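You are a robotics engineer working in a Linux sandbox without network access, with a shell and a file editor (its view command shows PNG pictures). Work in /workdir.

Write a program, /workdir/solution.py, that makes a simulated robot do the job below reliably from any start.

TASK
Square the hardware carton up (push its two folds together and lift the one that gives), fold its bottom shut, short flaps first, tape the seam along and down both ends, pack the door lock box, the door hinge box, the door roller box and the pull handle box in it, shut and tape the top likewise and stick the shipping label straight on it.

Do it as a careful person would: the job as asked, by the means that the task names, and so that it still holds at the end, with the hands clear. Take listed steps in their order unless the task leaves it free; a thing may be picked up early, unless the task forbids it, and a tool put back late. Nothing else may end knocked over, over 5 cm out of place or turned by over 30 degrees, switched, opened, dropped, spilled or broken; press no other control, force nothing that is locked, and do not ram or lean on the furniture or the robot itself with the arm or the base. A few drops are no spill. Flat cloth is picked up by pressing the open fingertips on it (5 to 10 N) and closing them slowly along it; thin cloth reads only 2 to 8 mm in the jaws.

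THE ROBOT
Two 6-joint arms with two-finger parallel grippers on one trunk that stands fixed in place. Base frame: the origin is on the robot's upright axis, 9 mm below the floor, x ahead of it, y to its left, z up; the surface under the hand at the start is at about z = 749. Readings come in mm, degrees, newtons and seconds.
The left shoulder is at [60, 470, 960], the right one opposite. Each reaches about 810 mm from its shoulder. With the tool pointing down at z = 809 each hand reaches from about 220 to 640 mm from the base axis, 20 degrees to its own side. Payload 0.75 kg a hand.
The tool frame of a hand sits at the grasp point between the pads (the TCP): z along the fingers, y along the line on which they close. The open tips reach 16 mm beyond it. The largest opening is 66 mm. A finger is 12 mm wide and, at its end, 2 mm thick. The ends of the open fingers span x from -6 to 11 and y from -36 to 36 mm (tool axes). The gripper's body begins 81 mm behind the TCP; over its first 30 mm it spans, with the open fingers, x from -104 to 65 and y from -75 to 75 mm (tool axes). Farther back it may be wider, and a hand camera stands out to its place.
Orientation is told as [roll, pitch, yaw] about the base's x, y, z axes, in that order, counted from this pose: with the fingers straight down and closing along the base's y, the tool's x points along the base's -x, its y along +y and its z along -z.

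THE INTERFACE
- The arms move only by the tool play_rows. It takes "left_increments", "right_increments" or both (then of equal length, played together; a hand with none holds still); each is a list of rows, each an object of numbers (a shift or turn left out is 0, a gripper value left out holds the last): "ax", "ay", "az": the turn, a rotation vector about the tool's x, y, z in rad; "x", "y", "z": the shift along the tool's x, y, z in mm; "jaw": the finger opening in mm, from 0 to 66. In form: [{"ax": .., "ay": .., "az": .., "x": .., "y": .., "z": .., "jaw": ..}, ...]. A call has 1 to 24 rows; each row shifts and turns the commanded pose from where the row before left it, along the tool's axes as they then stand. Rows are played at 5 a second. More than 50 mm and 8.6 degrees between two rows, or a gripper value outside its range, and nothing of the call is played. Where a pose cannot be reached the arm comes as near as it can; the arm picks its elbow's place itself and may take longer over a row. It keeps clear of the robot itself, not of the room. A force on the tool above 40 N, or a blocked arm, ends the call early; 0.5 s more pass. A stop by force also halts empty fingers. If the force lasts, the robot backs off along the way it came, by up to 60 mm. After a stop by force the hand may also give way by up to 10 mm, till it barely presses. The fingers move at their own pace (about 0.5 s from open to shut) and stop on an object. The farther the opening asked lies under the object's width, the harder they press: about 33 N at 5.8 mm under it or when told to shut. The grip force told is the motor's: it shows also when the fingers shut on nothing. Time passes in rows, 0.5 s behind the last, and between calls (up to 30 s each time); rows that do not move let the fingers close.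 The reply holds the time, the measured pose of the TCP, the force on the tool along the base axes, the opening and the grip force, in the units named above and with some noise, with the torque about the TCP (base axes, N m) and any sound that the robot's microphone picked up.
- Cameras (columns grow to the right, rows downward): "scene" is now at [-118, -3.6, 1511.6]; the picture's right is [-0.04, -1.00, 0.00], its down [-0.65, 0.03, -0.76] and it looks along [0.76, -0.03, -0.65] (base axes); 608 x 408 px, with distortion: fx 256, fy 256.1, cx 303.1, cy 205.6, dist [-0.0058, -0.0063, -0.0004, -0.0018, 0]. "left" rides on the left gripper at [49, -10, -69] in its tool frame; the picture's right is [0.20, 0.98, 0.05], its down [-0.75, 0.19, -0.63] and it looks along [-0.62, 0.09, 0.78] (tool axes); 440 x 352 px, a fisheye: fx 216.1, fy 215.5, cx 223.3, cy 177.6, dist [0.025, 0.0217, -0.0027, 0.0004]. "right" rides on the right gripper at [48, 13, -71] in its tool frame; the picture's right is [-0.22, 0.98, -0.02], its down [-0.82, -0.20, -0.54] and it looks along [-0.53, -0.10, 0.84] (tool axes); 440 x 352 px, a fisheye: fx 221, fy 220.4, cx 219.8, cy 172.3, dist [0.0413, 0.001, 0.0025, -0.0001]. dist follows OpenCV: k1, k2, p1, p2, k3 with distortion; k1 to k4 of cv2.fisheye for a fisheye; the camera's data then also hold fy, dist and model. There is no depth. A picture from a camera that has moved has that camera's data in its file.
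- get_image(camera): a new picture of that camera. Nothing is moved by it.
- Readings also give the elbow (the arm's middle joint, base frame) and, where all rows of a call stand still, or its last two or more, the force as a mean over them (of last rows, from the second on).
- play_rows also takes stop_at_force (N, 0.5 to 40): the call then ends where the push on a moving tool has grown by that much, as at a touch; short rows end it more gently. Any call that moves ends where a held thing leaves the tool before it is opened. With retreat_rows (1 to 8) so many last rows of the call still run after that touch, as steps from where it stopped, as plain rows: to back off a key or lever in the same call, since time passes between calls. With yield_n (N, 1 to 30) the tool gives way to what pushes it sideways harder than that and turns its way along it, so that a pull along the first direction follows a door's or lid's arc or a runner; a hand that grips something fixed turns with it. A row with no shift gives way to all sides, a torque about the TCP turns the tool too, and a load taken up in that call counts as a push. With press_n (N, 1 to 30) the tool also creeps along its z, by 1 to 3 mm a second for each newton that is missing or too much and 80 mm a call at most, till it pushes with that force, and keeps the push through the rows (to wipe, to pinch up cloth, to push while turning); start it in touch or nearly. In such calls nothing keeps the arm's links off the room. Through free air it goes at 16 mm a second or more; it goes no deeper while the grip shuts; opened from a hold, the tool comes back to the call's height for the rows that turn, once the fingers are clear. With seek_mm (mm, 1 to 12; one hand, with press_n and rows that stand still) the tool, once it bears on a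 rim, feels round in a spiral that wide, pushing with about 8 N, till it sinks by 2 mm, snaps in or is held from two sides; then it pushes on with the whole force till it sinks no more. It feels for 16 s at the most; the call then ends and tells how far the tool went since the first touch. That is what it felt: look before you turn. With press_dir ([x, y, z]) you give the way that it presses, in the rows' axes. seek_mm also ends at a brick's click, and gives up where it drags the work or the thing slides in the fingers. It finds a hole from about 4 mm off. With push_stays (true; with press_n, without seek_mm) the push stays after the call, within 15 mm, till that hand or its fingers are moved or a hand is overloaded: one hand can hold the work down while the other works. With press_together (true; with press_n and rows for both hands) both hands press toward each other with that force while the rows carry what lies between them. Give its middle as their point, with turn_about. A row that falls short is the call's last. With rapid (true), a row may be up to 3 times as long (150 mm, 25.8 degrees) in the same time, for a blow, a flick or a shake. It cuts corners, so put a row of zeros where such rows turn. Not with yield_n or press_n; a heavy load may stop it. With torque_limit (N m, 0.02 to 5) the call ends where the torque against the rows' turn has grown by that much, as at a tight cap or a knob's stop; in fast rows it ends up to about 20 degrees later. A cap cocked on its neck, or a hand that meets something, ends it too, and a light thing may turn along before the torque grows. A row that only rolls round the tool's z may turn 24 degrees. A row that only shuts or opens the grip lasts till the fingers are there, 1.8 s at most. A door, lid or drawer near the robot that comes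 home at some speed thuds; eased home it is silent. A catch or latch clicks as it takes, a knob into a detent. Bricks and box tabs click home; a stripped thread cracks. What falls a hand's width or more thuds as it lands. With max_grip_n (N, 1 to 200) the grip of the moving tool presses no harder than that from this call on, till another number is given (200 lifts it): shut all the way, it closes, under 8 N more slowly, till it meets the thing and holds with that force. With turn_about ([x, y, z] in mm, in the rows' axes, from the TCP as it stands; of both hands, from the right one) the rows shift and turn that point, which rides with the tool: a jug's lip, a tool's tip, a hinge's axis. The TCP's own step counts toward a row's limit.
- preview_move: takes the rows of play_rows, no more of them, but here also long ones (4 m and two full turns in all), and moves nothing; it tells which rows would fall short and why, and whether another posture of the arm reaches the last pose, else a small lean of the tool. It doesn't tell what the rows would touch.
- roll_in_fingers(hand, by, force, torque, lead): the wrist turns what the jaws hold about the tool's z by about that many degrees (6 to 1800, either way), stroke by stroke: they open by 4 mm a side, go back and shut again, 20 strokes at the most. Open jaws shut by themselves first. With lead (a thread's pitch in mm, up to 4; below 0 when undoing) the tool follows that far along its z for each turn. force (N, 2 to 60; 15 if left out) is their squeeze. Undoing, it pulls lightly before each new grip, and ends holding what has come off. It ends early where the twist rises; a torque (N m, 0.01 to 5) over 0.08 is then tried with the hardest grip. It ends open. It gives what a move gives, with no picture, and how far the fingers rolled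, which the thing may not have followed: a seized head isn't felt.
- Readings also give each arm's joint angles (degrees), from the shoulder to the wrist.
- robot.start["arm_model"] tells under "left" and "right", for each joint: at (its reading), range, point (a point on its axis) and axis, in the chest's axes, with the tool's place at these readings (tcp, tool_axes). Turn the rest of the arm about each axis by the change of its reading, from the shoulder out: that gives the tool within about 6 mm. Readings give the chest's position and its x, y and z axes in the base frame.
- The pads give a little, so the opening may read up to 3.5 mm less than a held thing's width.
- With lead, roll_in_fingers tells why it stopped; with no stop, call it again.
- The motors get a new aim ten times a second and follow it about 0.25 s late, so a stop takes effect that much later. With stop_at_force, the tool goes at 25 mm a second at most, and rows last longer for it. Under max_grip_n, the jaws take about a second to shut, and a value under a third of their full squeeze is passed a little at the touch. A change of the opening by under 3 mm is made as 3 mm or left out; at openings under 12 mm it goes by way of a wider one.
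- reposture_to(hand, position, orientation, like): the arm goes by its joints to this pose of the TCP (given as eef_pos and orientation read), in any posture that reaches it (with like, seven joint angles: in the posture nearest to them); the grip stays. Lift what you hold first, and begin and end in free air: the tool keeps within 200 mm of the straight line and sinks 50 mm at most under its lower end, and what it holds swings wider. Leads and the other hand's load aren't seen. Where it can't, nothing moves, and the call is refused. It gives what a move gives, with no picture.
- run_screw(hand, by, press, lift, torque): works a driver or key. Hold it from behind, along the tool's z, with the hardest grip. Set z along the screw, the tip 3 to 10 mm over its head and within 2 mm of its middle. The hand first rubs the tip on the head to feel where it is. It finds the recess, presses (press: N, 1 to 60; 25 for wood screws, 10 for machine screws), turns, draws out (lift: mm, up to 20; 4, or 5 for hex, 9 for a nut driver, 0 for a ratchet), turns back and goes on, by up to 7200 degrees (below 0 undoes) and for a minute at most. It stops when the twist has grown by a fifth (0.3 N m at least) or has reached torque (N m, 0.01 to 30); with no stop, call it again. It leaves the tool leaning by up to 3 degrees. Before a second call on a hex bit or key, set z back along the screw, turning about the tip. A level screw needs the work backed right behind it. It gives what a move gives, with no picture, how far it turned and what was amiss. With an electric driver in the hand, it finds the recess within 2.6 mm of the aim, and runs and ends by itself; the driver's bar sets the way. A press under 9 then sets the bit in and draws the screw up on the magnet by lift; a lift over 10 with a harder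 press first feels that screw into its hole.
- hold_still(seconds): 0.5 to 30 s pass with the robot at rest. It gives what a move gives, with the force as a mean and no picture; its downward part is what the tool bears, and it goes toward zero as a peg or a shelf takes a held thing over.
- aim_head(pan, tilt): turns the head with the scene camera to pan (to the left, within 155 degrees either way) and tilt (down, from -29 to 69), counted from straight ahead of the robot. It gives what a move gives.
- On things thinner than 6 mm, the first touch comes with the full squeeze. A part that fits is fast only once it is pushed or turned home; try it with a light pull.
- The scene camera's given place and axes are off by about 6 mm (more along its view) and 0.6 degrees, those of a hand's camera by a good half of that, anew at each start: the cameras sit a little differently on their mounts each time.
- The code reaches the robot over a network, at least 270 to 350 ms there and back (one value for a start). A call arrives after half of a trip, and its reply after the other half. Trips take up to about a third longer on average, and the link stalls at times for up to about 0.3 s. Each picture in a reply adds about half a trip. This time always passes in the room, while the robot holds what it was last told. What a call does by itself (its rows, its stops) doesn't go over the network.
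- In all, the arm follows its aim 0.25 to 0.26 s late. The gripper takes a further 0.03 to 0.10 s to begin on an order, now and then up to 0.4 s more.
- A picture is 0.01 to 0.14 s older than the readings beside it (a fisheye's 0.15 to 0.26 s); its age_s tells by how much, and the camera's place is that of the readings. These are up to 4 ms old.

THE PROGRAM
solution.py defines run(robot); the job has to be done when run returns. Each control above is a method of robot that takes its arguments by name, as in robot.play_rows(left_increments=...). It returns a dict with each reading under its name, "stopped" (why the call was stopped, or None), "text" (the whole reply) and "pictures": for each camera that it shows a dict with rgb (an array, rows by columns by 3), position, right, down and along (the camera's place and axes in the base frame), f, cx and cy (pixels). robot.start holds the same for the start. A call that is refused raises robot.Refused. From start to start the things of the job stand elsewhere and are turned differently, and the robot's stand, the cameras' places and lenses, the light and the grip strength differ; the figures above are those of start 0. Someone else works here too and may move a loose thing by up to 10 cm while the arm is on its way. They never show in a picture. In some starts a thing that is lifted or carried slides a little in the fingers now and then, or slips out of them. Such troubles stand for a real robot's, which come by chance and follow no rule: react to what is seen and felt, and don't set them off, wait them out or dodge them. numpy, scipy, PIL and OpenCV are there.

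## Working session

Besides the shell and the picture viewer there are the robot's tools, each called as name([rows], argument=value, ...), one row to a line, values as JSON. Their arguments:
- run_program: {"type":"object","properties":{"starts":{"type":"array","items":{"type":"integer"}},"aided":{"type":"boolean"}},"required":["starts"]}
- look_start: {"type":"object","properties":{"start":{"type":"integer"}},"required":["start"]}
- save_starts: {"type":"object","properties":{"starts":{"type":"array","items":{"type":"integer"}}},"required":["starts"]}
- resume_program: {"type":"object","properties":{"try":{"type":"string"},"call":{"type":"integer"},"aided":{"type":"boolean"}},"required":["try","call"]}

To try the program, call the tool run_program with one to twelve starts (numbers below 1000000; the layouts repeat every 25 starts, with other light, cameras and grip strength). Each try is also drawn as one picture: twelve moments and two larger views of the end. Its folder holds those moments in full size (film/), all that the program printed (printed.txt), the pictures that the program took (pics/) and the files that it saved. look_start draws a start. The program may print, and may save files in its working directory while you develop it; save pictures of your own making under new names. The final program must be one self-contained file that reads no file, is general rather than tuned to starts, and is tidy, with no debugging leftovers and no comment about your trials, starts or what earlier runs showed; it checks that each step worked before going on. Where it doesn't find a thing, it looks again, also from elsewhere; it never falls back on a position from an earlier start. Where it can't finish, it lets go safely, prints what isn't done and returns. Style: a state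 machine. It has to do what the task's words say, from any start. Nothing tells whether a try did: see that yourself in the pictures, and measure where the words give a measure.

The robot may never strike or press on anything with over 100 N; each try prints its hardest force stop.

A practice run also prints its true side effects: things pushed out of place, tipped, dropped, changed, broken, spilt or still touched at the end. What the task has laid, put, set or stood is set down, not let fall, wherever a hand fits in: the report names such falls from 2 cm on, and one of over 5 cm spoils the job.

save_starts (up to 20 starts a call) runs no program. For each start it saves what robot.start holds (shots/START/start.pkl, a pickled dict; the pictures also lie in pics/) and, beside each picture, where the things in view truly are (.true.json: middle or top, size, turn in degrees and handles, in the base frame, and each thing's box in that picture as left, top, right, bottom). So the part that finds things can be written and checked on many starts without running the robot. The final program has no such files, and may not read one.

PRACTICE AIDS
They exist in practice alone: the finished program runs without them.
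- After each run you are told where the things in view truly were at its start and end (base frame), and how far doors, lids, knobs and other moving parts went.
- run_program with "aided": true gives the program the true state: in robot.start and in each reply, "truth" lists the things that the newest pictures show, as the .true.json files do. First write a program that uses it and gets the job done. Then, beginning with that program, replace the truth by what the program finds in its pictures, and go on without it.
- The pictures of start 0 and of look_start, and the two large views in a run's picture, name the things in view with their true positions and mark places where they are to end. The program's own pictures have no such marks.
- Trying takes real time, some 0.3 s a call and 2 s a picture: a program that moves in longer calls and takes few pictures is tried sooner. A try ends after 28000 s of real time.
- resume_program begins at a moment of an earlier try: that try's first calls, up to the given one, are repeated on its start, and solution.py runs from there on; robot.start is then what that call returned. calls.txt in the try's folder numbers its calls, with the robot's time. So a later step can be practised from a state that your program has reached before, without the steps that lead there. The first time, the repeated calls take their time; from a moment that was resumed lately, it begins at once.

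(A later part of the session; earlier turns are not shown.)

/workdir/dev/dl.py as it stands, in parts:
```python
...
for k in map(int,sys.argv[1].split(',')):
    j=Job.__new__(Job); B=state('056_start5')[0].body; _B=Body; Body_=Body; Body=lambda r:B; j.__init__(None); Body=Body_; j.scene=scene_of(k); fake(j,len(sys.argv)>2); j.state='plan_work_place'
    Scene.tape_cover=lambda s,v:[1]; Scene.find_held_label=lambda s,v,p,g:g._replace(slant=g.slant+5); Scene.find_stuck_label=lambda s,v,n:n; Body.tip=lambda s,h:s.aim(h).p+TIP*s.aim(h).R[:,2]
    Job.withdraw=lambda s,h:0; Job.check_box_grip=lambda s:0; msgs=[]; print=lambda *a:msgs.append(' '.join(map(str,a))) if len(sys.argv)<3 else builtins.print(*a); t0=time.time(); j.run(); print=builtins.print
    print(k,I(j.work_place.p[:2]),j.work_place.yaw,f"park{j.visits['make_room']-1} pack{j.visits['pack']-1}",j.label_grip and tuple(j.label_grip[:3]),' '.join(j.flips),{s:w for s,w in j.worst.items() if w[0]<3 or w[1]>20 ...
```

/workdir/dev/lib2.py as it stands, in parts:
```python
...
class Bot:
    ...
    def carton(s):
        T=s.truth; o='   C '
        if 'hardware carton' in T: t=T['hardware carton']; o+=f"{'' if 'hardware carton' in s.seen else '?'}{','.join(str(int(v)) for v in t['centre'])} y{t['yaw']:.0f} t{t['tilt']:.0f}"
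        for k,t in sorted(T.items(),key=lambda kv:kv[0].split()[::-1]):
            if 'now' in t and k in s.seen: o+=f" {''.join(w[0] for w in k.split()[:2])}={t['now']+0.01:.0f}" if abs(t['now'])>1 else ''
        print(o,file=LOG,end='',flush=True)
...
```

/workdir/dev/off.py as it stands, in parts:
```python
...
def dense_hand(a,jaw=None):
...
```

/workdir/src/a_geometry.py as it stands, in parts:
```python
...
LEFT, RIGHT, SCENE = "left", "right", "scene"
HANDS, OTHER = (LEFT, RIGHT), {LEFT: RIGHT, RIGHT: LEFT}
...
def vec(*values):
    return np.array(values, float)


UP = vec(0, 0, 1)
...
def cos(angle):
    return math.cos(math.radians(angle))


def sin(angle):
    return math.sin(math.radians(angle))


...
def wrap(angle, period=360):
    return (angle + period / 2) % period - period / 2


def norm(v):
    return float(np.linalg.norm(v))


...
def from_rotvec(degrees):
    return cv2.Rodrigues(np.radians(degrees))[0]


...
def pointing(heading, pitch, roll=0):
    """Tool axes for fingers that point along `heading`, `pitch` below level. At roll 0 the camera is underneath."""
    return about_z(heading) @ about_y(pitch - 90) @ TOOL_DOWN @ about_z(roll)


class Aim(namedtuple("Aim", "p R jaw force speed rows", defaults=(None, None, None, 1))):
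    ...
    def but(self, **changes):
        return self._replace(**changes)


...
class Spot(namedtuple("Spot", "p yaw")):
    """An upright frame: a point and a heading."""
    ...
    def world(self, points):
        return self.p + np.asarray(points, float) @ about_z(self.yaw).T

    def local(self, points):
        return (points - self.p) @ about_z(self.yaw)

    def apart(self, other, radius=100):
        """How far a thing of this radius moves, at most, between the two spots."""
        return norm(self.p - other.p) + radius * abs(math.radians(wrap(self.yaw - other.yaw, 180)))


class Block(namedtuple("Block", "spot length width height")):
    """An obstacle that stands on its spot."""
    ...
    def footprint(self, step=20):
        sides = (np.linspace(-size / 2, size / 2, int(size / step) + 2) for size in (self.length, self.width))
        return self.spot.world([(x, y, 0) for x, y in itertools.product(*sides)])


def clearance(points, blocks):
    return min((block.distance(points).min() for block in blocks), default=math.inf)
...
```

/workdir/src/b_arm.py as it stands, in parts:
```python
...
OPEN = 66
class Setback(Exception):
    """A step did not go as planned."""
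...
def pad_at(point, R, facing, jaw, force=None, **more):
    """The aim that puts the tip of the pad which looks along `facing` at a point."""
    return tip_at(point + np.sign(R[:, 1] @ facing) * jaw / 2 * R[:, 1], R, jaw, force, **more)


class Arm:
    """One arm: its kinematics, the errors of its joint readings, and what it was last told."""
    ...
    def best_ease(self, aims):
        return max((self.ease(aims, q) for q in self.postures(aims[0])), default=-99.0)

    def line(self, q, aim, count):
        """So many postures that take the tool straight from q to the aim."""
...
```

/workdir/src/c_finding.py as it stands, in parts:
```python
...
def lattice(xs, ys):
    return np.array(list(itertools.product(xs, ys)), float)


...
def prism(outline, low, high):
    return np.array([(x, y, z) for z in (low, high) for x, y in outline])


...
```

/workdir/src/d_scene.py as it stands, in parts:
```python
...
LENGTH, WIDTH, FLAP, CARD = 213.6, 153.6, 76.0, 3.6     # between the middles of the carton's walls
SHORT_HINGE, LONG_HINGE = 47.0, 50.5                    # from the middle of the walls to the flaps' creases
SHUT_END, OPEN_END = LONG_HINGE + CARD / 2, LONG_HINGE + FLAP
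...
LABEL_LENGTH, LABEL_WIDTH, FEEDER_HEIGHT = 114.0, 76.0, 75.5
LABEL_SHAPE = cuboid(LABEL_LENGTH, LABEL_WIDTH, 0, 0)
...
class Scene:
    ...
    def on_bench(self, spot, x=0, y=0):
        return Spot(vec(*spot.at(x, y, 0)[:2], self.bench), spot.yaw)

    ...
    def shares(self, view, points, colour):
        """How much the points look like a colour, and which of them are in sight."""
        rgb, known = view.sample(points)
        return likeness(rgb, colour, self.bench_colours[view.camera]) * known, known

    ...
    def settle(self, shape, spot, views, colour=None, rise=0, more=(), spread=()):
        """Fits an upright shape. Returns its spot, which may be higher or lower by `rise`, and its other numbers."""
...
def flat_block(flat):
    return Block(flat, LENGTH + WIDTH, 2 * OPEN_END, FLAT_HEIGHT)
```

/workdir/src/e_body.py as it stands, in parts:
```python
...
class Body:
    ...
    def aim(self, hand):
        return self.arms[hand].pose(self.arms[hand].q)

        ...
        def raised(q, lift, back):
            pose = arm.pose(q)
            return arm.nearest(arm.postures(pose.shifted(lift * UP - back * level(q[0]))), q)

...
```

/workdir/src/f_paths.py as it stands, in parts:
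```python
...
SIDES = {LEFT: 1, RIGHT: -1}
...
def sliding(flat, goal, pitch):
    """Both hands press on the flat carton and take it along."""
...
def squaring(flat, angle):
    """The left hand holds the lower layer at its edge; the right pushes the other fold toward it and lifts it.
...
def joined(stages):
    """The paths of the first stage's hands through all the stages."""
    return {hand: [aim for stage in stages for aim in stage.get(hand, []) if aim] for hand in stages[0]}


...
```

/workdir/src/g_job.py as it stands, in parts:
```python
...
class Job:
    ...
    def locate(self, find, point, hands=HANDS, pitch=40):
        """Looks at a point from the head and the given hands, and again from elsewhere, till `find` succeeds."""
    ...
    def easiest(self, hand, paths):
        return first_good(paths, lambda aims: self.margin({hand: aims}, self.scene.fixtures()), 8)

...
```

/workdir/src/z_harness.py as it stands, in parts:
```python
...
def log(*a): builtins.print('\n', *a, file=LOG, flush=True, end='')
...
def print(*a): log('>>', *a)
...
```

```bash
cd /workdir && ./ed d <<'E'
    def fixtures(self):
...
    def gun_block(
=>
    def fixtures(self):
        """What has to stay where it is: the robot's own stand, the leaflet, the feeder and the label that juts out of it."""
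        return [Block(Spot(vec(0, 0, 0), 0), 384, 1400, 840), self.leaflet, Block(self.on_bench(self.label, 26), 122, 124, 77),
                Block(self.on_bench(self.label), LABEL_LENGTH + 4, LABEL_WIDTH + 4, 77)]

    def gun_block(
E
./ed g <<'E'
        self.work_place = self.squaring_place = self.gun_place = None
=>
        self.work_place = self.gun_place = None
        self.flat_way = []                                      # the spots by which the flat carton gets to where it is squared
====
    def way_of_flat(self, goal):
...
    def make_room(self):
=>
    def flat_along(self, way):
        stops = [self.scene.flat, *way]
        return [flat_block(a.toward(b, t)) for a, b in zip(stops, stops[1:]) for t in np.linspace(0, 1, 2 + int(a.apart(b, 220) / 30))]

    def needed_room(self, way):
        """Points on the bench that the carton and the hands pass over."""
        goal = way[-1]
        blocks = [*self.flat_along(way)[1:], Block(Spot(goal.at(10, 0, 0), goal.yaw), 490, 270, 0),
                  Block(Spot(goal.at(-52, -160, 0), goal.yaw), 90, 130, 0)]
        return np.vstack([self.work_room, *(block.footprint() for block in blocks)])

    def in_the_way(self, way):
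        room = self.needed_room(way)
        return [name for name, box in self.scene.boxes.items() if clearance(room, [box]) < 6]

    def plan_squaring(self):
        scene, flat, fixed = self.scene, self.scene.flat, [self.scene.gun_block(), *self.scene.fixtures()]

        def effort(goal):
            return norm(goal.p - flat.p) / 2 + abs(wrap(goal.yaw - flat.yaw)) + abs(goal.p[1]) / 2 + 80 * len(self.in_the_way([goal]))

        def room(way):
            """The carton is to keep clear of each thing, or at least to come no nearer to it than it is."""
            gaps = np.array([[clearance(block.footprint(), [thing]) for thing in fixed[:-1]] for block in self.flat_along(way)])
            return min(gaps[-1].min() - 5, (gaps - np.minimum(gaps[0] - 2, 10)).min())

        def way_to(goal):
            detours = [vec(x, y, 0) for y in (30, 60, 90) for x in (0, -25, 25)]
            return first_good([[goal], *([Spot(flat.p + d, flat.yaw), Spot(goal.p + d, goal.yaw), goal] for d in detours)], room, 0)

        def margin(goal):
            least = self.margin(joined(squaring(goal, 140)[:2]), fixed)
            return least - 100 if least < -5 else min(least, 8) + 3 * min(0, room(way_to(goal)))

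        goals = [Spot(vec(x, y, scene.bench), yaw) for x in range(420, 515, 10) for y in range(-60, 130, 15)
                 for yaw in range(-134, -85, 6)]
        self.flat_way = way_to(first_good(sorted(goals, key=effort), margin, 8))
        return "make_room"

    def make_room(self):
====
self.in_the_way(self.squaring_place) + 
=>
self.in_the_way(self.flat_way) + 
====
self.needed_room(self.squaring_place)
=>
self.needed_room(self.flat_way)
====
        scene, goal, before = self.scene, self.squaring_place, self.scene.flat
=>
        scene, way, before = self.scene, self.flat_way, self.scene.flat
====
        turn = wrap(goal.yaw - flat.yaw)
        if norm(goal.p - flat.p) < 12 and abs(turn) < 4:
...
        paths = {hand: self.easiest(hand, (sliding(
=>
        while norm(way[0].p - flat.p) < 12 and abs(wrap(way[0].yaw - flat.yaw)) < 4:
            if len(way) == 1:
                return "square"
            way.pop(0)
        stop = flat.toward(way[0], 35 / max(35, abs(wrap(way[0].yaw - flat.yaw))))
        paths = {hand: self.easiest(hand, (sliding(
E
./ed a <<'E'
    def at(self, x, y, z):
=>
    def toward(self, other, t):
        return Spot(self.p + (other.p - self.p) * t, self.yaw + wrap(other.yaw - self.yaw) * t)

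    def at(self, x, y, z):
====
        return self.spot.world([(x, y, 0) for x, y in itertools.product(*sides)])
=>
        return self.spot.world(np.stack(np.meshgrid(*sides, 0), -1).reshape(-1, 3))
====
default=math.inf)
def first_good
=>
default=math.inf)


def first_good
E
sed -i 's/j.work_place.yaw,f"park/j.work_place.yaw,[I([*s.p[:2],s.yaw]) for s in j.flat_way],f"slide{j.visits[chr(115)+'"'"'lide_flat'"'"']-1} park/; s/,. .\.join(j.flips),/,len(j.flips),/' dev/dl.py; grep -n squaring_place dev/why.py | head -2
(python3 dev/dl.py 0,1,2,3,5,11,12,13,14,15 & python3 dev/dl.py 6,7,8,9,10,16,17,18,19; wait) 2>&1 | cut -c1-300
```

```text
16:    j=job(k); j.step(); j.step(); s=j.squaring_place
Traceback (most recent call last):
  File "/workdir/dev/dl.py", line 23, in <module>
    Job.withdraw=lambda s,h:0; Job.check_box_grip=lambda s:0; msgs=[]; print=lambda *a:msgs.append(' '.join(map(str,a))) if len(sys.argv)<3 else builtins.print(*a); t0=time.time(); j.run(); print=builtins.print
                                                                                                                                                                                     ~~~~~^^
  File "/workdir/src/g_job.py", line 37, in run
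    self.step()
    ~~~~~~~~~^^
  File "/workdir/src/g_job.py", line 44, in step
    self.state = getattr(self, state)()
                 ~~~~~~~~~~~~~~~~~~~~^^
  File "/workdir/src/g_job.py", line 485, in check_tape
    self.travel({hand: self.easiest(hand, ([watching(carton.at(-100 * SIDES[hand], 0, 30), carton.yaw + heading, 260, pitch)]
    ~~~~~~~~~~~^^^^^^^^^^^^^^^^^^^^^^^^^^^^^^^^^^^^^^^^^^^^^^^^^^^^^^^^^^^^^^^^^^^^^^^^^^^^^^^^^^^^^^^^^^^^^^^^^^^^^^^^^^^^^^
  File "/workdir/src/g_job.py", line 57, in travel
    self.body.travel(joined(stages), self.scene.obstacles(*skip), carried)
    ~~~~~~~~~~~~~~~~^^^^^^^^^^^^^^^^^^^^^^^^^^^^^^^^^^^^^^^^^^^^^^^^^^^^^^
  File "/workdir/src/e_body.py", line 154, in travel
    self.swing({hand: self.route(hand, aims, blocks, carried) for hand, aims in paths.items()},
    ~~~~~~~~~~^^^^^^^^^^^^^^^^^^^^^^^^^^^^^^^^^^^^^^^^^^^^^^^^^^^^^^^^^^^^^^^^^^^^^^^^^^^^^^^^^
  File "/workdir/src/e_body.py", line 116, in swing
    self.anchor(hand)
    ~~~~~~~~~~~^^^^^^
  File "/workdir/src/e_body.py", line 39, in anchor
    like=np.insert(arm.q * arm.signs, 2, 0).tolist())
                           ^^^^^^^^^
AttributeError: 'Arm' object has no attribute 'signs'
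Traceback (most recent call last):
  File "/workdir/dev/dl.py", line 23, in <module>
    Job.withdraw=lambda s,h:0; Job.check_box_grip=lambda s:0; msgs=[]; print=lambda *a:msgs.append(' '.join(map(str,a))) if len(sys.argv)<3 else builtins.print(*a); t0=time.time(); j.run(); print=builtins.print
                                                                                                                                                                                     ~~~~~^^
  File "/workdir/src/g_job.py", line 37, in run
    self.step()
    ~~~~~~~~~^^
  File "/workdir/src/g_job.py", line 44, in step
    self.state = getattr(self, state)()
                 ~~~~~~~~~~~~~~~~~~~~^^
  File "/workdir/src/g_job.py", line 293, in slide_flat
    self.travel(paths)
    ~~~~~~~~~~~^^^^^^^
  File "/workdir/src/g_job.py", line 57, in travel
    self.body.travel(joined(stages), self.scene.obstacles(*skip), carried)
    ~~~~~~~~~~~~~~~~^^^^^^^^^^^^^^^^^^^^^^^^^^^^^^^^^^^^^^^^^^^^^^^^^^^^^^
  File "/workdir/src/e_body.py", line 154, in travel
    self.swing({hand: self.route(hand, aims, blocks, carried) for hand, aims in paths.items()},
    ~~~~~~~~~~^^^^^^^^^^^^^^^^^^^^^^^^^^^^^^^^^^^^^^^^^^^^^^^^^^^^^^^^^^^^^^^^^^^^^^^^^^^^^^^^^
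  File "/workdir/src/e_body.py", line 116, in swing
    self.anchor(hand)
    ~~~~~~~~~~~^^^^^^
  File "/workdir/src/e_body.py", line 39, in anchor
    like=np.insert(arm.q * arm.signs, 2, 0).tolist())
                           ^^^^^^^^^
AttributeError: 'Arm' object has no attribute 'signs'
```

```bash
cd /workdir && sed -i "s/state('056_start5')/state('095_start5',101)/" dev/dl.py && sed -i 's/j.squaring_place/j.flat_way[-1]/' dev/why.py
(python3 dev/dl.py 0,1,2,3,5,11,12,13,14,15 & python3 dev/dl.py 6,7,8,9,10,16,17,18,19; wait) 2>&1 | cut -c1-300 | tail -22
```

```text
    ~~~~~~~~~^^
  File "/workdir/src/g_job.py", line 44, in step
    self.state = getattr(self, state)()
                 ~~~~~~~~~~~~~~~~~~~~^^
  File "/workdir/src/g_job.py", line 576, in aim_label
    if scene.shares(views[0], scene.label.world(0.7 * LABEL_SHAPE), "white")[0].mean() > 0.6:
                    ~~~~~^^^
IndexError: list index out of range
Traceback (most recent call last):
  File "/workdir/dev/dl.py", line 23, in <module>
    Job.withdraw=lambda s,h:0; Job.check_box_grip=lambda s:0; msgs=[]; print=lambda *a:msgs.append(' '.join(map(str,a))) if len(sys.argv)<3 else builtins.print(*a); t0=time.time(); j.run(); print=builtins.print
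                                                                                                                                                                                     ~~~~~^^
  File "/workdir/src/g_job.py", line 37, in run
    self.step()
    ~~~~~~~~~^^
  File "/workdir/src/g_job.py", line 44, in step
    self.state = getattr(self, state)()
                 ~~~~~~~~~~~~~~~~~~~~^^
  File "/workdir/src/g_job.py", line 576, in aim_label
    if scene.shares(views[0], scene.label.world(0.7 * LABEL_SHAPE), "white")[0].mean() > 0.6:
                    ~~~~~^^^
IndexError: list index out of range
```

```bash
cd /workdir && ./ed g <<'E'
        if scene.shares(views[0], scene.label.world(0.7 * LABEL_SHAPE), "white")[0].mean() > 0.6:
=>
        if scene.shows_label(views[:1], scene.label):
====
        askew = wrap(self.locate(find, scene.carton.p, pitch=55).yaw - scene.carton.yaw, 180)
        print(f"The label is {abs(askew):.1f} degrees off the seam's line.")
        self.steps_done += abs(askew) < 8
=>
        askew = abs(wrap(self.locate(find, scene.carton.p, pitch=55).yaw - scene.carton.yaw, 180))
        print(f"The label is {askew:.1f} degrees off the seam's line.")
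        self.steps_done += askew < 6
E
./ed d <<'E'
    def find_held_label(
=>
    def shows_label(self, views, spot):
        face = spot.world(prism(lattice(range(-48, 49, 12), range(-30, 31, 12)), 0, 0))
        return max(self.shares(view, face, "white")[0].mean() for view in views) > 0.4

    def find_held_label(
====
        return self.settle(lambda: [LABEL_SHAPE], spot.raised(height), views)[0]
=>
        label, = self.settle(lambda: [LABEL_SHAPE], spot.raised(height), views)
        if norm(label.p - near.p) > 45 or not self.shows_label(views, label):
            raise Setback("the label is not on the carton")
        return label
E
sed -i 's/Scene.tape_cover=lambda s,v:\[1\];/Scene.tape_cover=lambda s,v:[1]; Scene.shows_label=lambda *a:False;/' dev/dl.py
(python3 dev/dl.py 0,1,2,3,5,11,12,13,14,15 & python3 dev/dl.py 6,7,8,9,10,16,17,18,19; wait) 2>&1 | cut -c1-300 | tail -22
```

```text
0 360,10 -32 ['430,60,-134'] slide5 park2 pack4 (40, 46, 90) 0 {} [] 30s
8 360,-5 -32 ['470,15,-122'] slide1 park1 pack4 (25, 38, 90) 0 {'pack': [0, 10, 54]} [] 23s
1 360,-5 -32 ['470,0,-110'] slide1 park1 pack4 (25, 38, 90) 0 {'put_gun_back': [2, 9, 14]} [] 5s
2 370,-5 -32 ['480,-30,-98'] slide3 park3 pack4 (40, 46, 90) 0 {} [] 7s
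9 360,-5 -28 ['490,0,-86'] slide1 park2 pack4 (25, 46, 90) 0 {} [] 13s
10 360,-5 -28 ['470,15,-116'] slide1 park4 pack4 (25, 46, 90) 0 {'make_room': [7, 8, 2]} [] 20s
3 370,-5 -32 ['470,30,-110'] slide3 park1 pack4 (25, 38, 90) 0 {} [] 26s
5 360,-5 -32 ['450,0,-116'] slide1 park2 pack4 (25, 38, 90) 0 {'put_gun_back': [0, 9, 89]} [] 4s
11 370,-5 -32 ['490,15,-92'] slide1 park2 pack4 (25, 38, 90) 0 {} [] 7s
16 360,-5 -28 ['460,30,-122'] slide3 park3 pack4 (40, 46, 90) 0 {'lay_label': [36, 10, 0]} [] 23s
12 360,-5 -28 ['470,30,-110'] slide4 park3 pack4 (25, 46, 90) 0 {} [] 36s
Traceback (most recent call last):
  File "/workdir/dev/dl.py", line 21, in <module>
    j=Job.__new__(Job); B=state('095_start5',101)[0].body; _B=Body; Body_=Body; Body=lambda r:B; j.__init__(None); Body=Body_; j.scene=scene_of(k); fake(j,len(sys.argv)>2); j.state='plan_work_place'
                                                                                                                                       ~~~~~~~~^^^
  File "/workdir/dev/dl.py", line 18, in scene_of
    t=T['hardware carton']; f=Spot(vec(*t['centre'][:2],s.bench),t['yaw']); s.flat=Spot(f.at(WIDTH/2,0,0),f.yaw)
      ~^^^^^^^^^^^^^^^^^^^
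KeyError: 'hardware carton'
17 352,10 -28 ['440,30,-128'] slide1 park3 pack4 (40, 46, -90) 0 {'square': [15, 12, 2], 'tape': [2, 7, 60], 'lay_label': [39, 10, 3]} [] 32s
18 360,-5 -32 ['490,0,-92'] slide3 park4 pack4 (25, 46, -90) 0 {'turn_over': [15, 12, 3], 'spread_flaps': [21, 11, 3]} [] 27s
19 370,-5 -32 ['480,-45,-110'] slide1 park2 pack4 (25, 38, 90) 0 {} [] 4s
```

```bash
cd /workdir && ./mk away
```

```text
(no output)
```

run_program(starts=[0,1,3,12], aided=true)

```text
start 0: the program ran to its end; ended at 448 s after 263 calls; force stops 1, the hardest at 40 N; side effects: none; picture: runs/102_start0/film.png
truly, at the start (base frame, mm): hardware carton middle [376.0, 124.0, 751.0], turned -56.0 degrees; door lock box middle [589.0, 417.0, 767.0], turned 0.0 degrees; hardware carton inside top [339.0, 99.0, 827.0], turned -56.0 degrees; door hinge box middle [386.0, 393.0, 764.0], turned -174.0 degrees; door roller box middle [343.0, 304.0, 768.0], turned -27.0 degrees; pull handle box middle [615.0, 177.0, 763.0], turned 74.0 degrees; shipping label middle [466.0, -204.0, 824.0], turned -78.0 degrees; hardware carton back bottom flap middle [385.0, -50.0, 760.0], turned to 0.0 degrees (shut 90.0, open 0.0); hardware carton back wall middle [459.0, -1.0, 760.0], turned to 178.0 degrees (shut 90.0, open 0.0); hardware carton front bottom flap middle [302.0, 75.0, 751.0], turned to 0.0 degrees (shut 90.0, open 0.0); hardware carton left bottom flap middle [289.0, 102.0, 757.0], turned to 0.0 degrees (shut 90.0, open 0.0); hardware carton left wall middle [359.0, 149.0, 757.0], turned to 2.0 degrees (shut 90.0, open 0.0); label feeder middle [491.0, -199.0, 786.0], turned -78.0 degrees; hardware carton back top flap middle [533.0, 48.0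, 760.0], turned to 0.0 degrees (shut 90.0, open 0.0); hardware carton left top flap middle [430.0, 196.0, 757.0], turned to 0.0 degrees (shut 90.0, open 0.0); hardware carton front top flap middle [450.0, 173.0, 751.0], turned to 0.0 degrees (shut 90.0, open 0.0)
truly, at the end (base frame, mm): hardware carton middle [362.0, 2.0, 875.0], turned -30.0 degrees; door lock box middle [589.0, 417.0, 767.0], turned 0.0 degrees; hardware carton inside top [400.0, 69.0, 920.0], turned -30.0 degrees; door hinge box middle [386.0, 393.0, 764.0], turned -174.0 degrees; shipping label middle [466.0, -204.0, 824.0], turned -78.0 degrees; red tape gun middle [442.0, -376.0, 778.0], turned -11.0 degrees; hardware carton back bottom flap middle [439.0, 136.0, 964.0], turned to -1.0 degrees (shut 90.0, open 0.0); hardware carton left bottom flap middle [339.0, 104.0, 934.0], turned to 70.6 degrees (shut 90.0, open 0.0); hardware carton left wall middle [308.0, 122.0, 875.0], turned to 89.9 degrees (shut 90.0, open 0.0); hardware carton back wall middle [439.0, 135.0, 875.0], turned to 90.1 degrees (shut 90.0, open 0.0); label feeder middle [491.0, -199.0, 786.0], turned -78.0 degrees; hardware carton left top flap middle [308.0, 122.0, 790.0], turned to 0.1 degrees (shut 90.0, open 0.0); hardware carton back top flap middle [437.0, 131.0, 786.0], turned to 7.0 degrees (shut 90.0, open 0.0); hardware carton right bottom flap middle [461.0, 33.0, 932.0], turned to 74.4 degrees (shut 90.0, open 0.0); hardware carton front bottom flap middle [365.0, 7.0, 964.0], turned to 8.0 degrees (shut 90.0, open 0.0)
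truly, parts that move: hardware carton back bottom flap turns from 90 (shut) to 0 (open) degrees: 0 at the start, -1 to 1.1 on the way, -1 at the end; hardware carton back wall turns from 90 (shut) to 0 (open) degrees: 178 at the start, 45 to 178 on the way, 90.1 at the end; hardware carton front bottom flap turns from 90 (shut) to 0 (open) degrees: 0 at the start, 0 to 20.5 on the way, 8 at the end; hardware carton left bottom flap turns from 90 (shut) to 0 (open) degrees: 0 at the start, -1.4 to 103.9 on the way, 70.6 at the end; hardware carton left wall turns from 90 (shut) to 0 (open) degrees: 2 at the start, 2 to 135 on the way, 89.9 at the end; hardware carton back top flap turns from 90 (shut) to 0 (open) degrees: 0 at the start, 0 to 7 on the way, 7 at the end; hardware carton left top flap turns from 90 (shut) to 0 (open) degrees: 0 at the start, 0 to 0.3 on the way, 0.1 at the end; hardware carton front top flap turns from 90 (shut) to 0 (open) degrees: 0 at the start, -6.7 to 1.2 on the way, -1 at the end

start 1: the program ran to its end; ended at 412 s after 230 calls; force stops 2, the hardest at 41 N; side effects: none; picture: runs/102_start1/film.png
truly, at the start (base frame, mm): door lock box middle [670.0, 123.0, 765.0], turned -58.0 degrees; hardware carton inside top [387.0, 27.0, 825.0], turned -96.0 degrees; door hinge box middle [623.0, 259.0, 762.0], turned 69.0 degrees; door roller box middle [460.0, 313.0, 767.0], turned 51.0 degrees; pull handle box middle [365.0, 274.0, 761.0], turned 90.0 degrees; shipping label middle [521.0, -309.0, 821.0], turned -109.0 degrees; hardware carton back bottom flap middle [328.0, -118.0, 757.0], turned to 0.0 degrees (shut 90.0, open 0.0); hardware carton back wall middle [417.0, -126.0, 757.0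], turned to 178.0 degrees (shut 90.0, open 0.0); hardware carton front bottom flap middle [343.0, 31.0, 748.0], turned to 0.0 degrees (shut 90.0, open 0.0); hardware carton left bottom flap middle [349.0, 61.0, 754.0], turned to 0.0 degrees (shut 90.0, open 0.0); hardware carton left wall middle [434.0, 53.0, 754.0], turned to 2.0 degrees (shut 90.0, open 0.0); hardware carton back top flap middle [505.0, -135.0, 757.0], turned to 0.0 degrees (shut 90.0, open 0.0); hardware carton front top flap middle [519.0, 14.0, 748.0], turned to 0.0 degrees (shut 90.0, open 0.0); hardware carton left top flap middle [519.0, 45.0, 754.0], turned to 0.0 degrees (shut 90.0, open 0.0); label feeder middle [545.0, -318.0, 784.0], turned -109.0 degrees
truly, at the end (base frame, mm): hardware carton middle [360.0, -16.0, 873.0], turned -25.0 degrees; door lock box middle [572.0, 390.0, 765.0], turned -49.0 degrees; hardware carton inside top [392.0, 53.0, 917.0], turned -25.0 degrees; door hinge box middle [402.0, 424.0, 762.0], turned -44.0 degrees; door roller box middle [460.0, 313.0, 767.0], turned 51.0 degrees; pull handle box middle [365.0, 274.0, 761.0], turned 90.0 degrees; shipping label middle [521.0, -309.0, 821.0], turned -109.0 degrees; red tape gun middle [491.0, -506.0, 775.0], turned 32.0 degrees; label feeder middle [545.0, -318.0, 784.0], turned -109.0 degrees; hardware carton back bottom flap middle [425.0, 124.0, 961.0], turned to -1.4 degrees (shut 90.0, open 0.0); hardware carton back wall middle [424.0, 123.0, 872.0], turned to 89.8 degrees (shut 90.0, open 0.0); hardware carton left bottom flap middle [328.0, 84.0, 931.0], turned to 72.5 degrees (shut 90.0, open 0.0); hardware carton left wall middle [295.0, 99.0, 872.0], turned to 90.2 degrees (shut 90.0, open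 0.0); hardware carton back top flap middle [422.0, 119.0, 784.0], turned to 6.4 degrees (shut 90.0, open 0.0); hardware carton left top flap middle [295.0, 99.0, 787.0], turned to -0.2 degrees (shut 90.0, open 0.0); hardware carton front bottom flap middle [363.0, -10.0, 961.0], turned to 9.9 degrees (shut 90.0, open 0.0)
truly, parts that move: hardware carton back bottom flap turns from 90 (shut) to 0 (open) degrees: 0 at the start, -1.4 to 1 on the way, -1.4 at the end; hardware carton back wall turns from 90 (shut) to 0 (open) degrees: 178 at the start, 45 to 178 on the way, 89.8 at the end; hardware carton front bottom flap turns from 90 (shut) to 0 (open) degrees: 0 at the start, -1.6 to 23.4 on the way, 9.9 at the end; hardware carton left bottom flap turns from 90 (shut) to 0 (open) degrees: 0 at the start, -1.7 to 104.7 on the way, 72.5 at the end; hardware carton left wall turns from 90 (shut) to 0 (open) degrees: 2 at the start, 2 to 135 on the way, 90.2 at the end; hardware carton back top flap turns from 90 (shut) to 0 (open) degrees: 0 at the start, -0.5 to 6.4 on the way, 6.4 at the end; hardware carton front top flap turns from 90 (shut) to 0 (open) degrees: 0 at the start, -5.8 to 0.8 on the way, -1.1 at the end; hardware carton left top flap turns from 90 (shut) to 0 (open) degrees: 0 at the start, -0.2 to 0 on the way, -0.2 at the end

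start 3: the program ran to its end; ended at 474 s after 274 calls; force stops 3, the hardest at 44 N; side effects: none; picture: runs/102_start3/film.png
truly, at the start (base frame, mm): door lock box middle [404.0, 428.0, 761.0], turned 166.0 degrees; hardware carton inside top [460.0, 154.0, 823.0], turned -84.0 degrees; door hinge box middle [318.0, 133.0, 759.0], turned -104.0 degrees; door roller box middle [641.0, 407.0, 762.0], turned 114.0 degrees; pull handle box middle [534.0, 424.0, 758.0], turned 147.0 degrees; shipping label middle [601.0, -153.0, 820.0], turned -100.0 degrees; hardware carton back bottom flap middle [433.0, 0.0, 756.0], turned to 0.0 degrees (shut 90.0, open 0.0); hardware carton back wall middle [521.0, 10.0, 756.0], turned to 178.0 degrees (shut 90.0, open 0.0); hardware carton front bottom flap middle [416.0, 149.0, 746.0], turned to 0.0 degrees (shut 90.0, open 0.0); hardware carton left bottom flap middle [417.0, 179.0, 753.0], turned to 0.0 degrees (shut 90.0, open 0.0); hardware carton left wall middle [501.0, 189.0, 753.0], turned to 2.0 degrees (shut 90.0, open 0.0); hardware carton back top flap middle [609.0, 19.0, 756.0], turned to 0.0 degrees (shut 90.0, open 0.0); label feeder middle [626.0, -158.0, 782.0], turned -100.0 degrees; hardware carton left top flap middle [586.0, 198.0, 753.0], turned to 0.0 degrees (shut 90.0, open 0.0); red tape gun middle [432.0, -348.0, 774.0], turned 50.0 degrees
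truly, at the end (base frame, mm): hardware carton middle [405.0, 66.0, 871.0], turned -27.0 degrees; door lock box middle [404.0, 428.0, 761.0], turned 166.0 degrees; hardware carton inside top [440.0, 134.0, 916.0], turned -27.0 degrees; door hinge box middle [433.0, 530.0, 759.0], turned 0.0 degrees; door roller box middle [641.0, 407.0, 762.0], turned 114.0 degrees; pull handle box middle [534.0, 424.0, 758.0], turned 147.0 degrees; shipping label middle [601.0, -153.0, 820.0], turned -100.0 degrees; red tape gun middle [432.0, -348.0, 774.0], turned 50.0 degrees; hardware carton back bottom flap middle [475.0, 203.0, 960.0], turned to -1.4 degrees (shut 90.0, open 0.0); hardware carton left bottom flap middle [377.0, 167.0, 929.0], turned to 72.0 degrees (shut 90.0, open 0.0); hardware carton left wall middle [345.0, 183.0, 871.0], turned to 90.3 degrees (shut 90.0, open 0.0); hardware carton back wall middle [475.0, 203.0, 871.0], turned to 89.7 degrees (shut 90.0, open 0.0); hardware carton left top flap middle [345.0, 183.0, 786.0], turned to -0.0 degrees (shut 90.0, open 0.0); hardware carton back top flap middle [473.0, 199.0, 782.0], turned to 6.7 degrees (shut 90.0, open 0.0); hardware carton front bottom flap middle [408.0, 72.0, 959.0], turned to 9.9 degrees (shut 90.0, open 0.0); hardware carton right bottom flap middle [502.0, 102.0, 927.0], turned to 76.6 degrees (shut 90.0, open 0.0)
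truly, parts that move: hardware carton back bottom flap turns from 90 (shut) to 0 (open) degrees: 0 at the start, -1.4 to 0.8 on the way, -1.4 at the end; hardware carton back wall turns from 90 (shut) to 0 (open) degrees: 178 at the start, 45 to 178 on the way, 89.7 at the end; hardware carton front bottom flap turns from 90 (shut) to 0 (open) degrees: 0 at the start, -0.5 to 23.5 on the way, 9.9 at the end; hardware carton left bottom flap turns from 90 (shut) to 0 (open) degrees: 0 at the start, -1.7 to 103.7 on the way, 72 at the end; hardware carton left wall turns from 90 (shut) to 0 (open) degrees: 2 at the start, 2 to 135 on the way, 90.3 at the end; hardware carton back top flap turns from 90 (shut) to 0 (open) degrees: 0 at the start, 0 to 6.7 on the way, 6.7 at the end; hardware carton left top flap turns from 90 (shut) to 0 (open) degrees: 0 at the start, -0.1 to 0 on the way, -0 at the end; hardware carton right bottom flap turns from 90 (shut) to 0 (open) degrees: -0 at the start, -0 to 127.4 on the way, 76.6 at the end

start 12: the program ran to its end; ended at 390 s after 231 calls; force stops 1, the hardest at 40 N; side effects: none; picture: runs/102_start12/film.png
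truly, at the start (base frame, mm): door lock box middle [512.0, 333.0, 752.0], turned 121.0 degrees; hardware carton inside top [447.0, 76.0, 814.0], turned -176.0 degrees; door hinge box middle [468.0, 240.0, 750.0], turned -30.0 degrees; door roller box middle [250.0, 337.0, 753.0], turned -87.0 degrees; pull handle box middle [359.0, 246.0, 749.0], turned 104.0 degrees; shipping label middle [497.0, -287.0, 811.0], turned -68.0 degrees; red tape gun middle [452.0, -480.0, 764.0], turned -23.0 degrees; hardware carton left bottom flap middle [474.0, 119.0, 744.0], turned to 0.0 degrees (shut 90.0, open 0.0); hardware carton front bottom flap middle [444.0, 120.0, 737.0], turned to 0.0 degrees (shut 90.0, open 0.0); hardware carton back bottom flap middle [295.0, 110.0, 746.0], turned to 0.0 degrees (shut 90.0, open 0.0); label feeder middle [521.0, -277.0, 773.0], turned -68.0 degrees; hardware carton right bottom flap middle [265.0, 104.0, 740.0], turned to -0.0 degrees (shut 90.0, open 0.0)
truly, at the end (base frame, mm): hardware carton middle [313.0, -62.0, 862.0], turned -24.0 degrees; hardware carton inside top [344.0, 8.0, 906.0], turned -24.0 degrees; red tape gun middle [452.0, -480.0, 764.0], turned -23.0 degrees; label feeder middle [521.0, -277.0, 773.0], turned -68.0 degrees; hardware carton back bottom flap middle [385.0, 75.0, 951.0], turned to -1.3 degrees (shut 90.0, open 0.0); hardware carton front bottom flap middle [313.0, -62.0, 951.0], turned to 0.0 degrees (shut 90.0, open 0.0); hardware carton back wall middle [385.0, 74.0, 862.0], turned to 93.9 degrees (shut 90.0, open 0.0); hardware carton left bottom flap middle [252.0, 50.0, 947.0], turned to 0.4 degrees (shut 90.0, open 0.0); hardware carton right bottom flap middle [436.0, -33.0, 945.0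], turned to 16.7 degrees (shut 90.0, open 0.0); hardware carton left wall middle [251.0, 50.0, 862.0], turned to 86.1 degrees (shut 90.0, open 0.0); hardware carton back top flap middle [384.0, 73.0, 773.0], turned to 1.3 degrees (shut 90.0, open 0.0); hardware carton right wall middle [446.0, -38.0, 862.0], turned to 86.1 degrees (shut 90.0, open 0.0); hardware carton front top flap middle [313.0, -62.0, 773.0], turned to 0.2 degrees (shut 90.0, open 0.0)
truly, parts that move: hardware carton left bottom flap turns from 90 (shut) to 0 (open) degrees: 0 at the start, 0 to 0.4 on the way, 0.4 at the end; hardware carton front bottom flap turns from 90 (shut) to 0 (open) degrees: 0 at the start, 0 to 0 on the way, 0 at the end; hardware carton back bottom flap turns from 90 (shut) to 0 (open) degrees: 0 at the start, -1.9 to 0.5 on the way, -1.3 at the end; hardware carton right bottom flap turns from 90 (shut) to 0 (open) degrees: -0 at the start, -0 to 23.8 on the way, 16.7 at the end; hardware carton back top flap turns from 90 (shut) to 0 (open) degrees: 0 at the start, 0 to 1.3 on the way, 1.3 at the end; hardware carton right top flap turns from 90 (shut) to 0 (open) degrees: -0 at the start, -0 to -0 on the way, 0 at the end; hardware carton back wall turns from 90 (shut) to 0 (open) degrees: 178 at the start, 45 to 178 on the way, 93.9 at the end; hardware carton front top flap turns from 90 (shut) to 0 (open) degrees: 0 at the start, 0 to 0.3 on the way, 0.2 at the end
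```

```bash
cd /workdir; ./sm 102 | cut -c1-420 | head -60
```

```text
--- 102_start0:  make_room@49 make_room@59 make_room@69 slide_flat@69 slide_flat@78 slide_flat@87 slide_flat@96 slide_flat@105 slide_flat@114 square@118 stand_up@129 true_up@146 fold_short@152 fold_short@164 fold_long@175 
 >>fold_long: (right hand): the force on the tool passed its limit at 40 N fold_short@191 
 >>fold_short: the right hand cannot work at [ 508. 3. 1038.] fold_short@205 
 >>fold_short: the right hand cannot work at [ 508. 4. 1038.] fold_short@219 
 >>fold_short: the right hand cannot work at [ 508. 2. 1038.] fold_short@233 
 >>fold_short: the right hand cannot work at [ 508. 2. 1038.] fold_short@247 
 >>fold_short: the right hand cannot work at [ 508. 2. 1038.] finish@261 
 >>Not done: shut and tape the bottom; pack the boxes; shut and tape the top; stick on the label == end t=445 cpu=45 
--- 102_start1:  make_room@49 make_room@59 make_room@69 slide_flat@69 slide_flat@78 square@82 stand_up@90 true_up@103 true_up@110 fold_short@114 
 >>fold_short: (right hand): the force on the tool passed its limit at 40 N fold_short@133 fold_short@145 fold_long@156 
 >>fold_long: (right hand): the force on the tool passed its limit at 41 N fold_short@172 
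 >>fold_short: the right hand cannot work at [ 504. -3. 1035.] fold_short@186 
 >>fold_short: the right hand cannot work at [ 504. -4. 1035.] fold_short@200 
 >>fold_short: the right hand cannot work at [ 503. -4. 1035.] fold_short@214 
 >>fold_short: the right hand cannot work at [ 503. -4. 1035.] finish@228 
 >>Not done: shut and tape the bottom; pack the boxes; shut and tape the top; stick on the label == end t=409 cpu=22 
--- 102_start12:  make_room@49 make_room@59 make_room@69 make_room@79 slide_flat@79 slide_flat@88 slide_flat@97 slide_flat@106 slide_flat@117 square@123 stand_up@131 true_up@146 fold_short@152 
 >>fold_short: (right hand): the force on the tool passed its limit at 40 N fold_short@170 
 >>fold_short: the right hand cannot work at [ 465. -48. 1025.] fold_short@184 
 >>fold_short: the right hand cannot work at [ 466. -48. 1025.] fold_short@198 
 >>fold_short: the right hand cannot work at [ 466. -47. 1025.] fold_short@212 
 >>fold_short: the right hand cannot reach [410. -10. 970.] finish@229 
 >>Not done: shut and tape the bottom; pack the boxes; shut and tape the top; stick on the label == end t=387 cpu=49 
--- 102_start3:  make_room@49 make_room@59 slide_flat@59 slide_flat@68 slide_flat@77 make_room@81 slide_flat@81 slide_flat@90 slide_flat@99 slide_flat@108 square@112 stand_up@120 true_up@133 fold_short@137 
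 >>fold_short: (right hand): the force on the tool passed its limit at 40 N fold_short@157 fold_short@169 fold_long@180 
 >>fold_long: (right hand): the force on the tool passed its limit at 44 N fold_short@196 fold_long@200 
 >>fold_long: (right hand): the force on the tool passed its limit at 40 N fold_short@216 
 >>fold_short: the right hand cannot work at [ 548. 69. 1034.] fold_short@230 
 >>fold_short: the right hand cannot work at [ 548. 70. 1034.] fold_short@244 
 >>fold_short: the right hand cannot work at [ 548. 70. 1034.] fold_short@258 
 >>fold_short: the right hand cannot work at [ 549. 70. 1034.] finish@272 
 >>Not done: shut and tape the bottom; pack the boxes; shut and tape the top; stick on the label == end t=471 cpu=29 
```

```bash
cd /workdir && cat > rg <<'E'
#!/usr/bin/env python3
"""rg RUN_startN from to [width] - log lines of a range of calls"""
import sys,re
a=sys.argv; n=0
print('---',a[1])
for l in open(f'/workdir/runs/{a[1]}/log.txt'):
    m=re.match(r' *(?:#|== \w+ @)(\d+)',l); n=int(m[1]) if m else n
    if int(a[2])<=n<=int(a[3]) and '>> Setback' not in l: print(re.sub(r'STOP stopped in (row \d+ \(.).*?(\d+ N|blocked|left the).*?(?= C |$| \[)',r'STOP \1) \2',' '.join(l.split()))[:int(a[4]) if len(a)>4 else 190])
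E
chmod +x rg; ./rg 102_start0 146 183; ./rg 102_start1 103 124;  ./rg 102_start1 151 164; ./rg 102_start12 152 161; ./rg 102_start3 137 148;  ./rg 102_start3 180 188
```

```text
--- 102_start0
#146 |l 373,94,1050
== true_up @146 t=265
#147 |l 390,43,1216 |r 269,-135,1053
#149 |l 267,152,1051 (slr77) {carton 5,-2 -0° s-4 10,3,4,2}
== fold_short_flaps @152 t=272
#153 |l 272,153,1050 |r 273,-132,1051 (slr80) {carton 4,-2 -0° s-4 13,3,3,2}
#157 |l 269,72,1030 |r 467,-49,1028 e3,-1,1 (slr83) {carton 3,-1 1° s-2 -2,1,3,1}
#161 |l 293,53,931 |r 430,-3,962 e5,5,49 f12,10,33 g25.2 C 371,14,877 y-30 w89 rb=51
#162 |l 295,52,932 e2,-2,1 |r 431,-19,892 e2,-7,-6 C 377,0,875 y-31 w90 rb=124
#164 |l 267,69,1030 |r 438,-28,1039 f14,11,3 C 382,0,875 y-30 w89 rb=75
== fold_short_flaps @164 t=302
#165 |l 270,154,1052 |r 272,-131,1052 (slr86) {carton 3,1 -1° s0 -1,-3,98,2}
#169 |l 288,58,1031 |r 482,-57,1036 e-2,-1,9 (slr89) {carton 2,2 -1° s0 -2,-3,85,2}
#173 |l 331,38,910 e0,4,-6 |r 451,-35,926 e-7,5,-2 C 370,10,875 y-31 w89 lb=104
#175 |l 333,35,918 e1,2,-2 |r 481,-54,1029 e-2,1,2 f-15,-9,-4 lb=96
== fold_long_flaps @175 t=321
#176 |r 287,-137,1052 (sr92) {carton 3,1 0° s0 85,-3,85,2}
#179 |r 352,-93,1025
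#180 |r 387,-5,998 e2,2,16 f-8,-9,15 C 383,32,873 y-30 w87 fb=21 ft=-7
#181 |l 271,68,1041 |r 401,19,1004 e3,6,74 STOP row 15 (r) 40 N C 398,64,875 y-30 w89 fb=15 lb=84 ft=-1
#182 |l 271,68,1043
#183 |l 270,67,1078 e0,-1,7
--- 102_start1
#103 |l 396,66,1053 e3,1,0 f-9,12,-7
== true_up @103 t=194
#104 |l 270,139,1049 |r 269,-149,1048 (slr53) {carton 3,-2 1° s-5 1,0,4,3}
#108 |l 362,83,1032 |r 357,-92,1030 f-10,-9,-6
#109 |l 354,87,972 f8,-11,2 g2.4 |r 365,-98,972 g2.4 C 356,-5,878 y-32 w96
#110 |l 358,85,1028 |r 361,-97,1031 f-8,-9,-5 C 357,-6,873 y-32 w93
== true_up @110 t=214
#111 |l 268,140,1050 |r 269,-150,1050 (slr56) {carton 2,-3 2° s1 2,1,4,3}
== fold_short_flaps @114 t=217
#115 |l 268,136,1049 |r 268,-153,1049 (slr59) {carton 2,-3 1° s1 1,0,4,3}
#119 |l 261,48,1027 |r 459,-64,1027 (slr62) {carton 1,-2 1° s2 -1,-1,4,1}
#123 |l 286,33,929 |r 435,-26,961 e14,2,56 g29.4 STOP row 24 (r) 40 N C 363,-3,873 y-28 w88 rb=33
#124 |l 287,32,931
--- 102_start1
#154 |l 326,17,907 e-1,4,-7 |r 452,-45,924 e-5,5,-2 C 368,-4,873 y-27 w90 lb=105
#156 |l 328,15,916 |r 483,-62,1026 f-17,-9,-4 lb=96
== fold_long_flaps @156 t=299
#157 |r 285,-155,1047 e2,-1,-2 (sr77) {carton -1,0 1° s0 85,-3,85,3}
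#160 |r 356,-109,1022
#161 |r 383,-18,995 e2,2,15 f-8,-10,15 C 378,14,871 y-25 w87 fb=23 ft=-6
#162 |l 264,42,1036 |r 396,8,999 e4,8,72 STOP row 15 (r) 41 N C 390,45,872 y-24 w88 fb=20 lb=86 ft=-1
#163 |l 264,42,1038
#164 |l 265,41,1072 e0,-2,6
--- 102_start12
== fold_short_flaps @152 t=276
#153 |l 270,145,1038 |r 271,-144,1036 (slr78) {carton 6,-1 1° s-3 0,-3,4,2}
#157 |l 261,54,1017 |r 468,-50,1014 (slr81) {carton 3,1 1° s0 -3,-1,2,0}
#161 |l 284,40,918 e-2,-2,0 |r 440,-16,952 e17,-2,57 g27.6 STOP row 24 (r) 40 N C 358,2,862 y-25 w86 rb=24
--- 102_start3
== fold_short_flaps @137 t=243
#138 |l 266,140,1048 |r 267,-149,1050 (slr79) {carton 1,-3 1° s-3 3,2,4,2}
#142 |l 259,55,1024 |r 458,-64,1025 e1,-2,2 (slr82) {carton 0,-1 1° s-3 -1,2,3,2}
#146 |l 287,40,926 |r 431,-21,952 e12,3,49 f11,8,36 g32.3 C 368,1,875 y-30 w87 up-3,-57,0 rb=50 ft=-11
#147 |l 287,39,927 |r 431,-19,952 e9,7,57 g34.2 STOP row 2 (r) 40 N
#148 |l 288,40,928
--- 102_start3
#180 |l 337,26,915 |r 487,-60,1024 f-16,-9,-5 lb=94
== fold_long_flaps @180 t=325
#181 |r 291,-146,1047 (sr97) {carton 1,-1 0° s0 85,-3,92,2}
#184 |r 358,-99,1022
#185 |r 390,-11,993 e2,1,14 f-9,-11,16 C 386,23,870 y-29 w87 fb=24 ft=-7
#186 |l 274,59,1035 |r 405,14,996 e4,7,70 STOP row 15 (r) 44 N C 397,50,871 y-28 w88 lb=87 ft=-2
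#187 |l 274,59,1037
#188 |l 275,60,1074 e1,1,8
```

```bash
cd /workdir && ./ed f <<'E'
def on_short_flap(carton, hand, angle, out=0, up=0, effort=1.0):
...
def facing(
=>
def on_short_flap(carton, hand, angle, force=0, out=0, up=0, jaw=0):
    """The inner fingertip lies on the outside of the short flap on that hand's side, which is folded by `angle`."""
    side = SIDES[hand]
    inward = side * carton.x * cos(angle) - UP * sin(angle)
    lean, radius, steepest = (12, 38, PITCH) if hand == RIGHT else (0, 46, 62)
    point = carton.at(-side * (LENGTH / 2 + out - radius * sin(angle)), lean * LAT, SHORT_HINGE + radius * cos(angle) + up) - 3 * inward
    R = pointing(carton.yaw + 90 - 90 * side, np.interp(angle, (20, 120), (56, steepest)), 90)
    R = from_rotvec(lean * np.interp(angle, (0, 60), (3, LEAN)) * carton.x) @ R
    return pad_at(point, R, -side * carton.x, jaw, force * (inward if angle < 90 else -UP))


def shutting_short_flap(carton, hand):
    """The paths that fold a short flap and that ease off, while the other hand backs the wall opposite.

    The left hand stays on its flap. The right one pinches its flap toward the wall, so that it stays down by itself.
    """
    other = OTHER[hand]
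    on_flap = functools.partial(on_short_flap, carton, hand, jaw=OPEN * (hand == RIGHT))
    above, beside, backing = (on_short_flap(carton, other, 0, 0, out, up) for out, up in ((30, 50), (14, -50), (0, -50)))
    fold = [on_flap(0), *(on_flap(angle, 4 + angle / 40) for angle in range(15, 106, 15))]
    if hand == LEFT:
        fold, ease = [*fold[:-1], on_flap(100, 7)], [on_flap(95, 2)]
    else:
        fold += [on_flap(120, 6, jaw=50), on_flap(135, 5, jaw=34), on_flap(148, 4, jaw=24)]
        ease = [on_flap(135, 2, jaw=40), on_flap(115, 1, jaw=56), on_flap(90), on_flap(90, up=50), on_flap(0, up=60)]
    inward = SIDES[other] * carton.x
    return ({hand: [on_flap(0, 0, 30, 50), on_flap(0, 0, 16).but(speed=100), *fold],
             other: [above, beside.but(speed=100), *(backing.but(force=max(0, -aim.force @ inward) * inward) for aim in fold)]},
            {hand: ease, other: [None, None, beside, above] if hand == RIGHT else [beside, above]})


PITCH, LEAN, LAT = 85, 1, 1


def facing(
E
python3 - <<'E'
exec(open('/workdir/dev/off.py').read())
arm=Arm(RIGHT)
def flapclear(a,c):
    P=c.local(dense_hand(a)); 
    d=np.c_[np.maximum(abs(P[:,0])-107,0),np.maximum(P[:,2]-OPEN_END,0)]
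    return [round(float(np.min(np.where(d.any(1),np.hypot(np.linalg.norm(d,axis=1),np.maximum(75-s*P[:,1],0)),75-s*P[:,1])))) for s in (-1,1)]
for PITCH in (75,82,90):
  for LEAN,LAT in ((1,1),(1.5,1),(1.5,1.5),(2,1.5),(2,2.2)):
    c=Spot(vec(360,-5,745+OPEN_END),-32); A=joined(shutting_short_flap(c,RIGHT))[RIGHT]
    print(PITCH,LEAN,LAT,np.min([flapclear(a,c) for a in A],0),[round(arm.best_ease(joined(shutting_short_flap(Spot(vec(x,y,z+OPEN_END),w),RIGHT))[RIGHT])) for x,y,z,w in ((360,-5,745,-32),(360,10,750,-32),(370,-5,750,-32),(352,10,750,-28),(380,15,750,-30),(390,30,750,-30),(360,-5,660,-32))])
E
```

```text
75 1 1 [-1 21] [13, 1, 3, -99, -99, -99, 17]
75 1.5 1 [-11  30] [18, 12, 10, -3, -99, -99, 20]
75 1.5 1.5 [-5 28] [15, 8, 5, -99, -99, -99, 19]
75 2 1.5 [-14  37] [15, 8, 5, -99, -99, -99, 19]
75 2 2.2 [-6 34] [9, -2, -7, -99, -99, -99, 17]
82 1 1 [-1 21] [16, 5, 8, -3, -99, -99, 19]
82 1.5 1 [-12  31] [18, 12, 10, -3, -99, -99, 20]
82 1.5 1.5 [-6 29] [15, 8, 5, -99, -99, -99, 19]
82 2 1.5 [-15  38] [15, 8, 5, -99, -99, -99, 19]
82 2 2.2 [-6 35] [9, -2, -7, -99, -99, -99, 17]
90 1 1 [-1 23] [18, 9, 10, -3, -99, -99, 20]
90 1.5 1 [-12  33] [18, 12, 10, -3, -99, -99, 20]
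90 1.5 1.5 [-6 31] [15, 8, 5, -99, -99, -99, 19]
90 2 1.5 [-15  41] [15, 8, 5, -99, -99, -99, 19]
90 2 2.2 [-6 37] [9, -2, -7, -99, -99, -99, 17]
```

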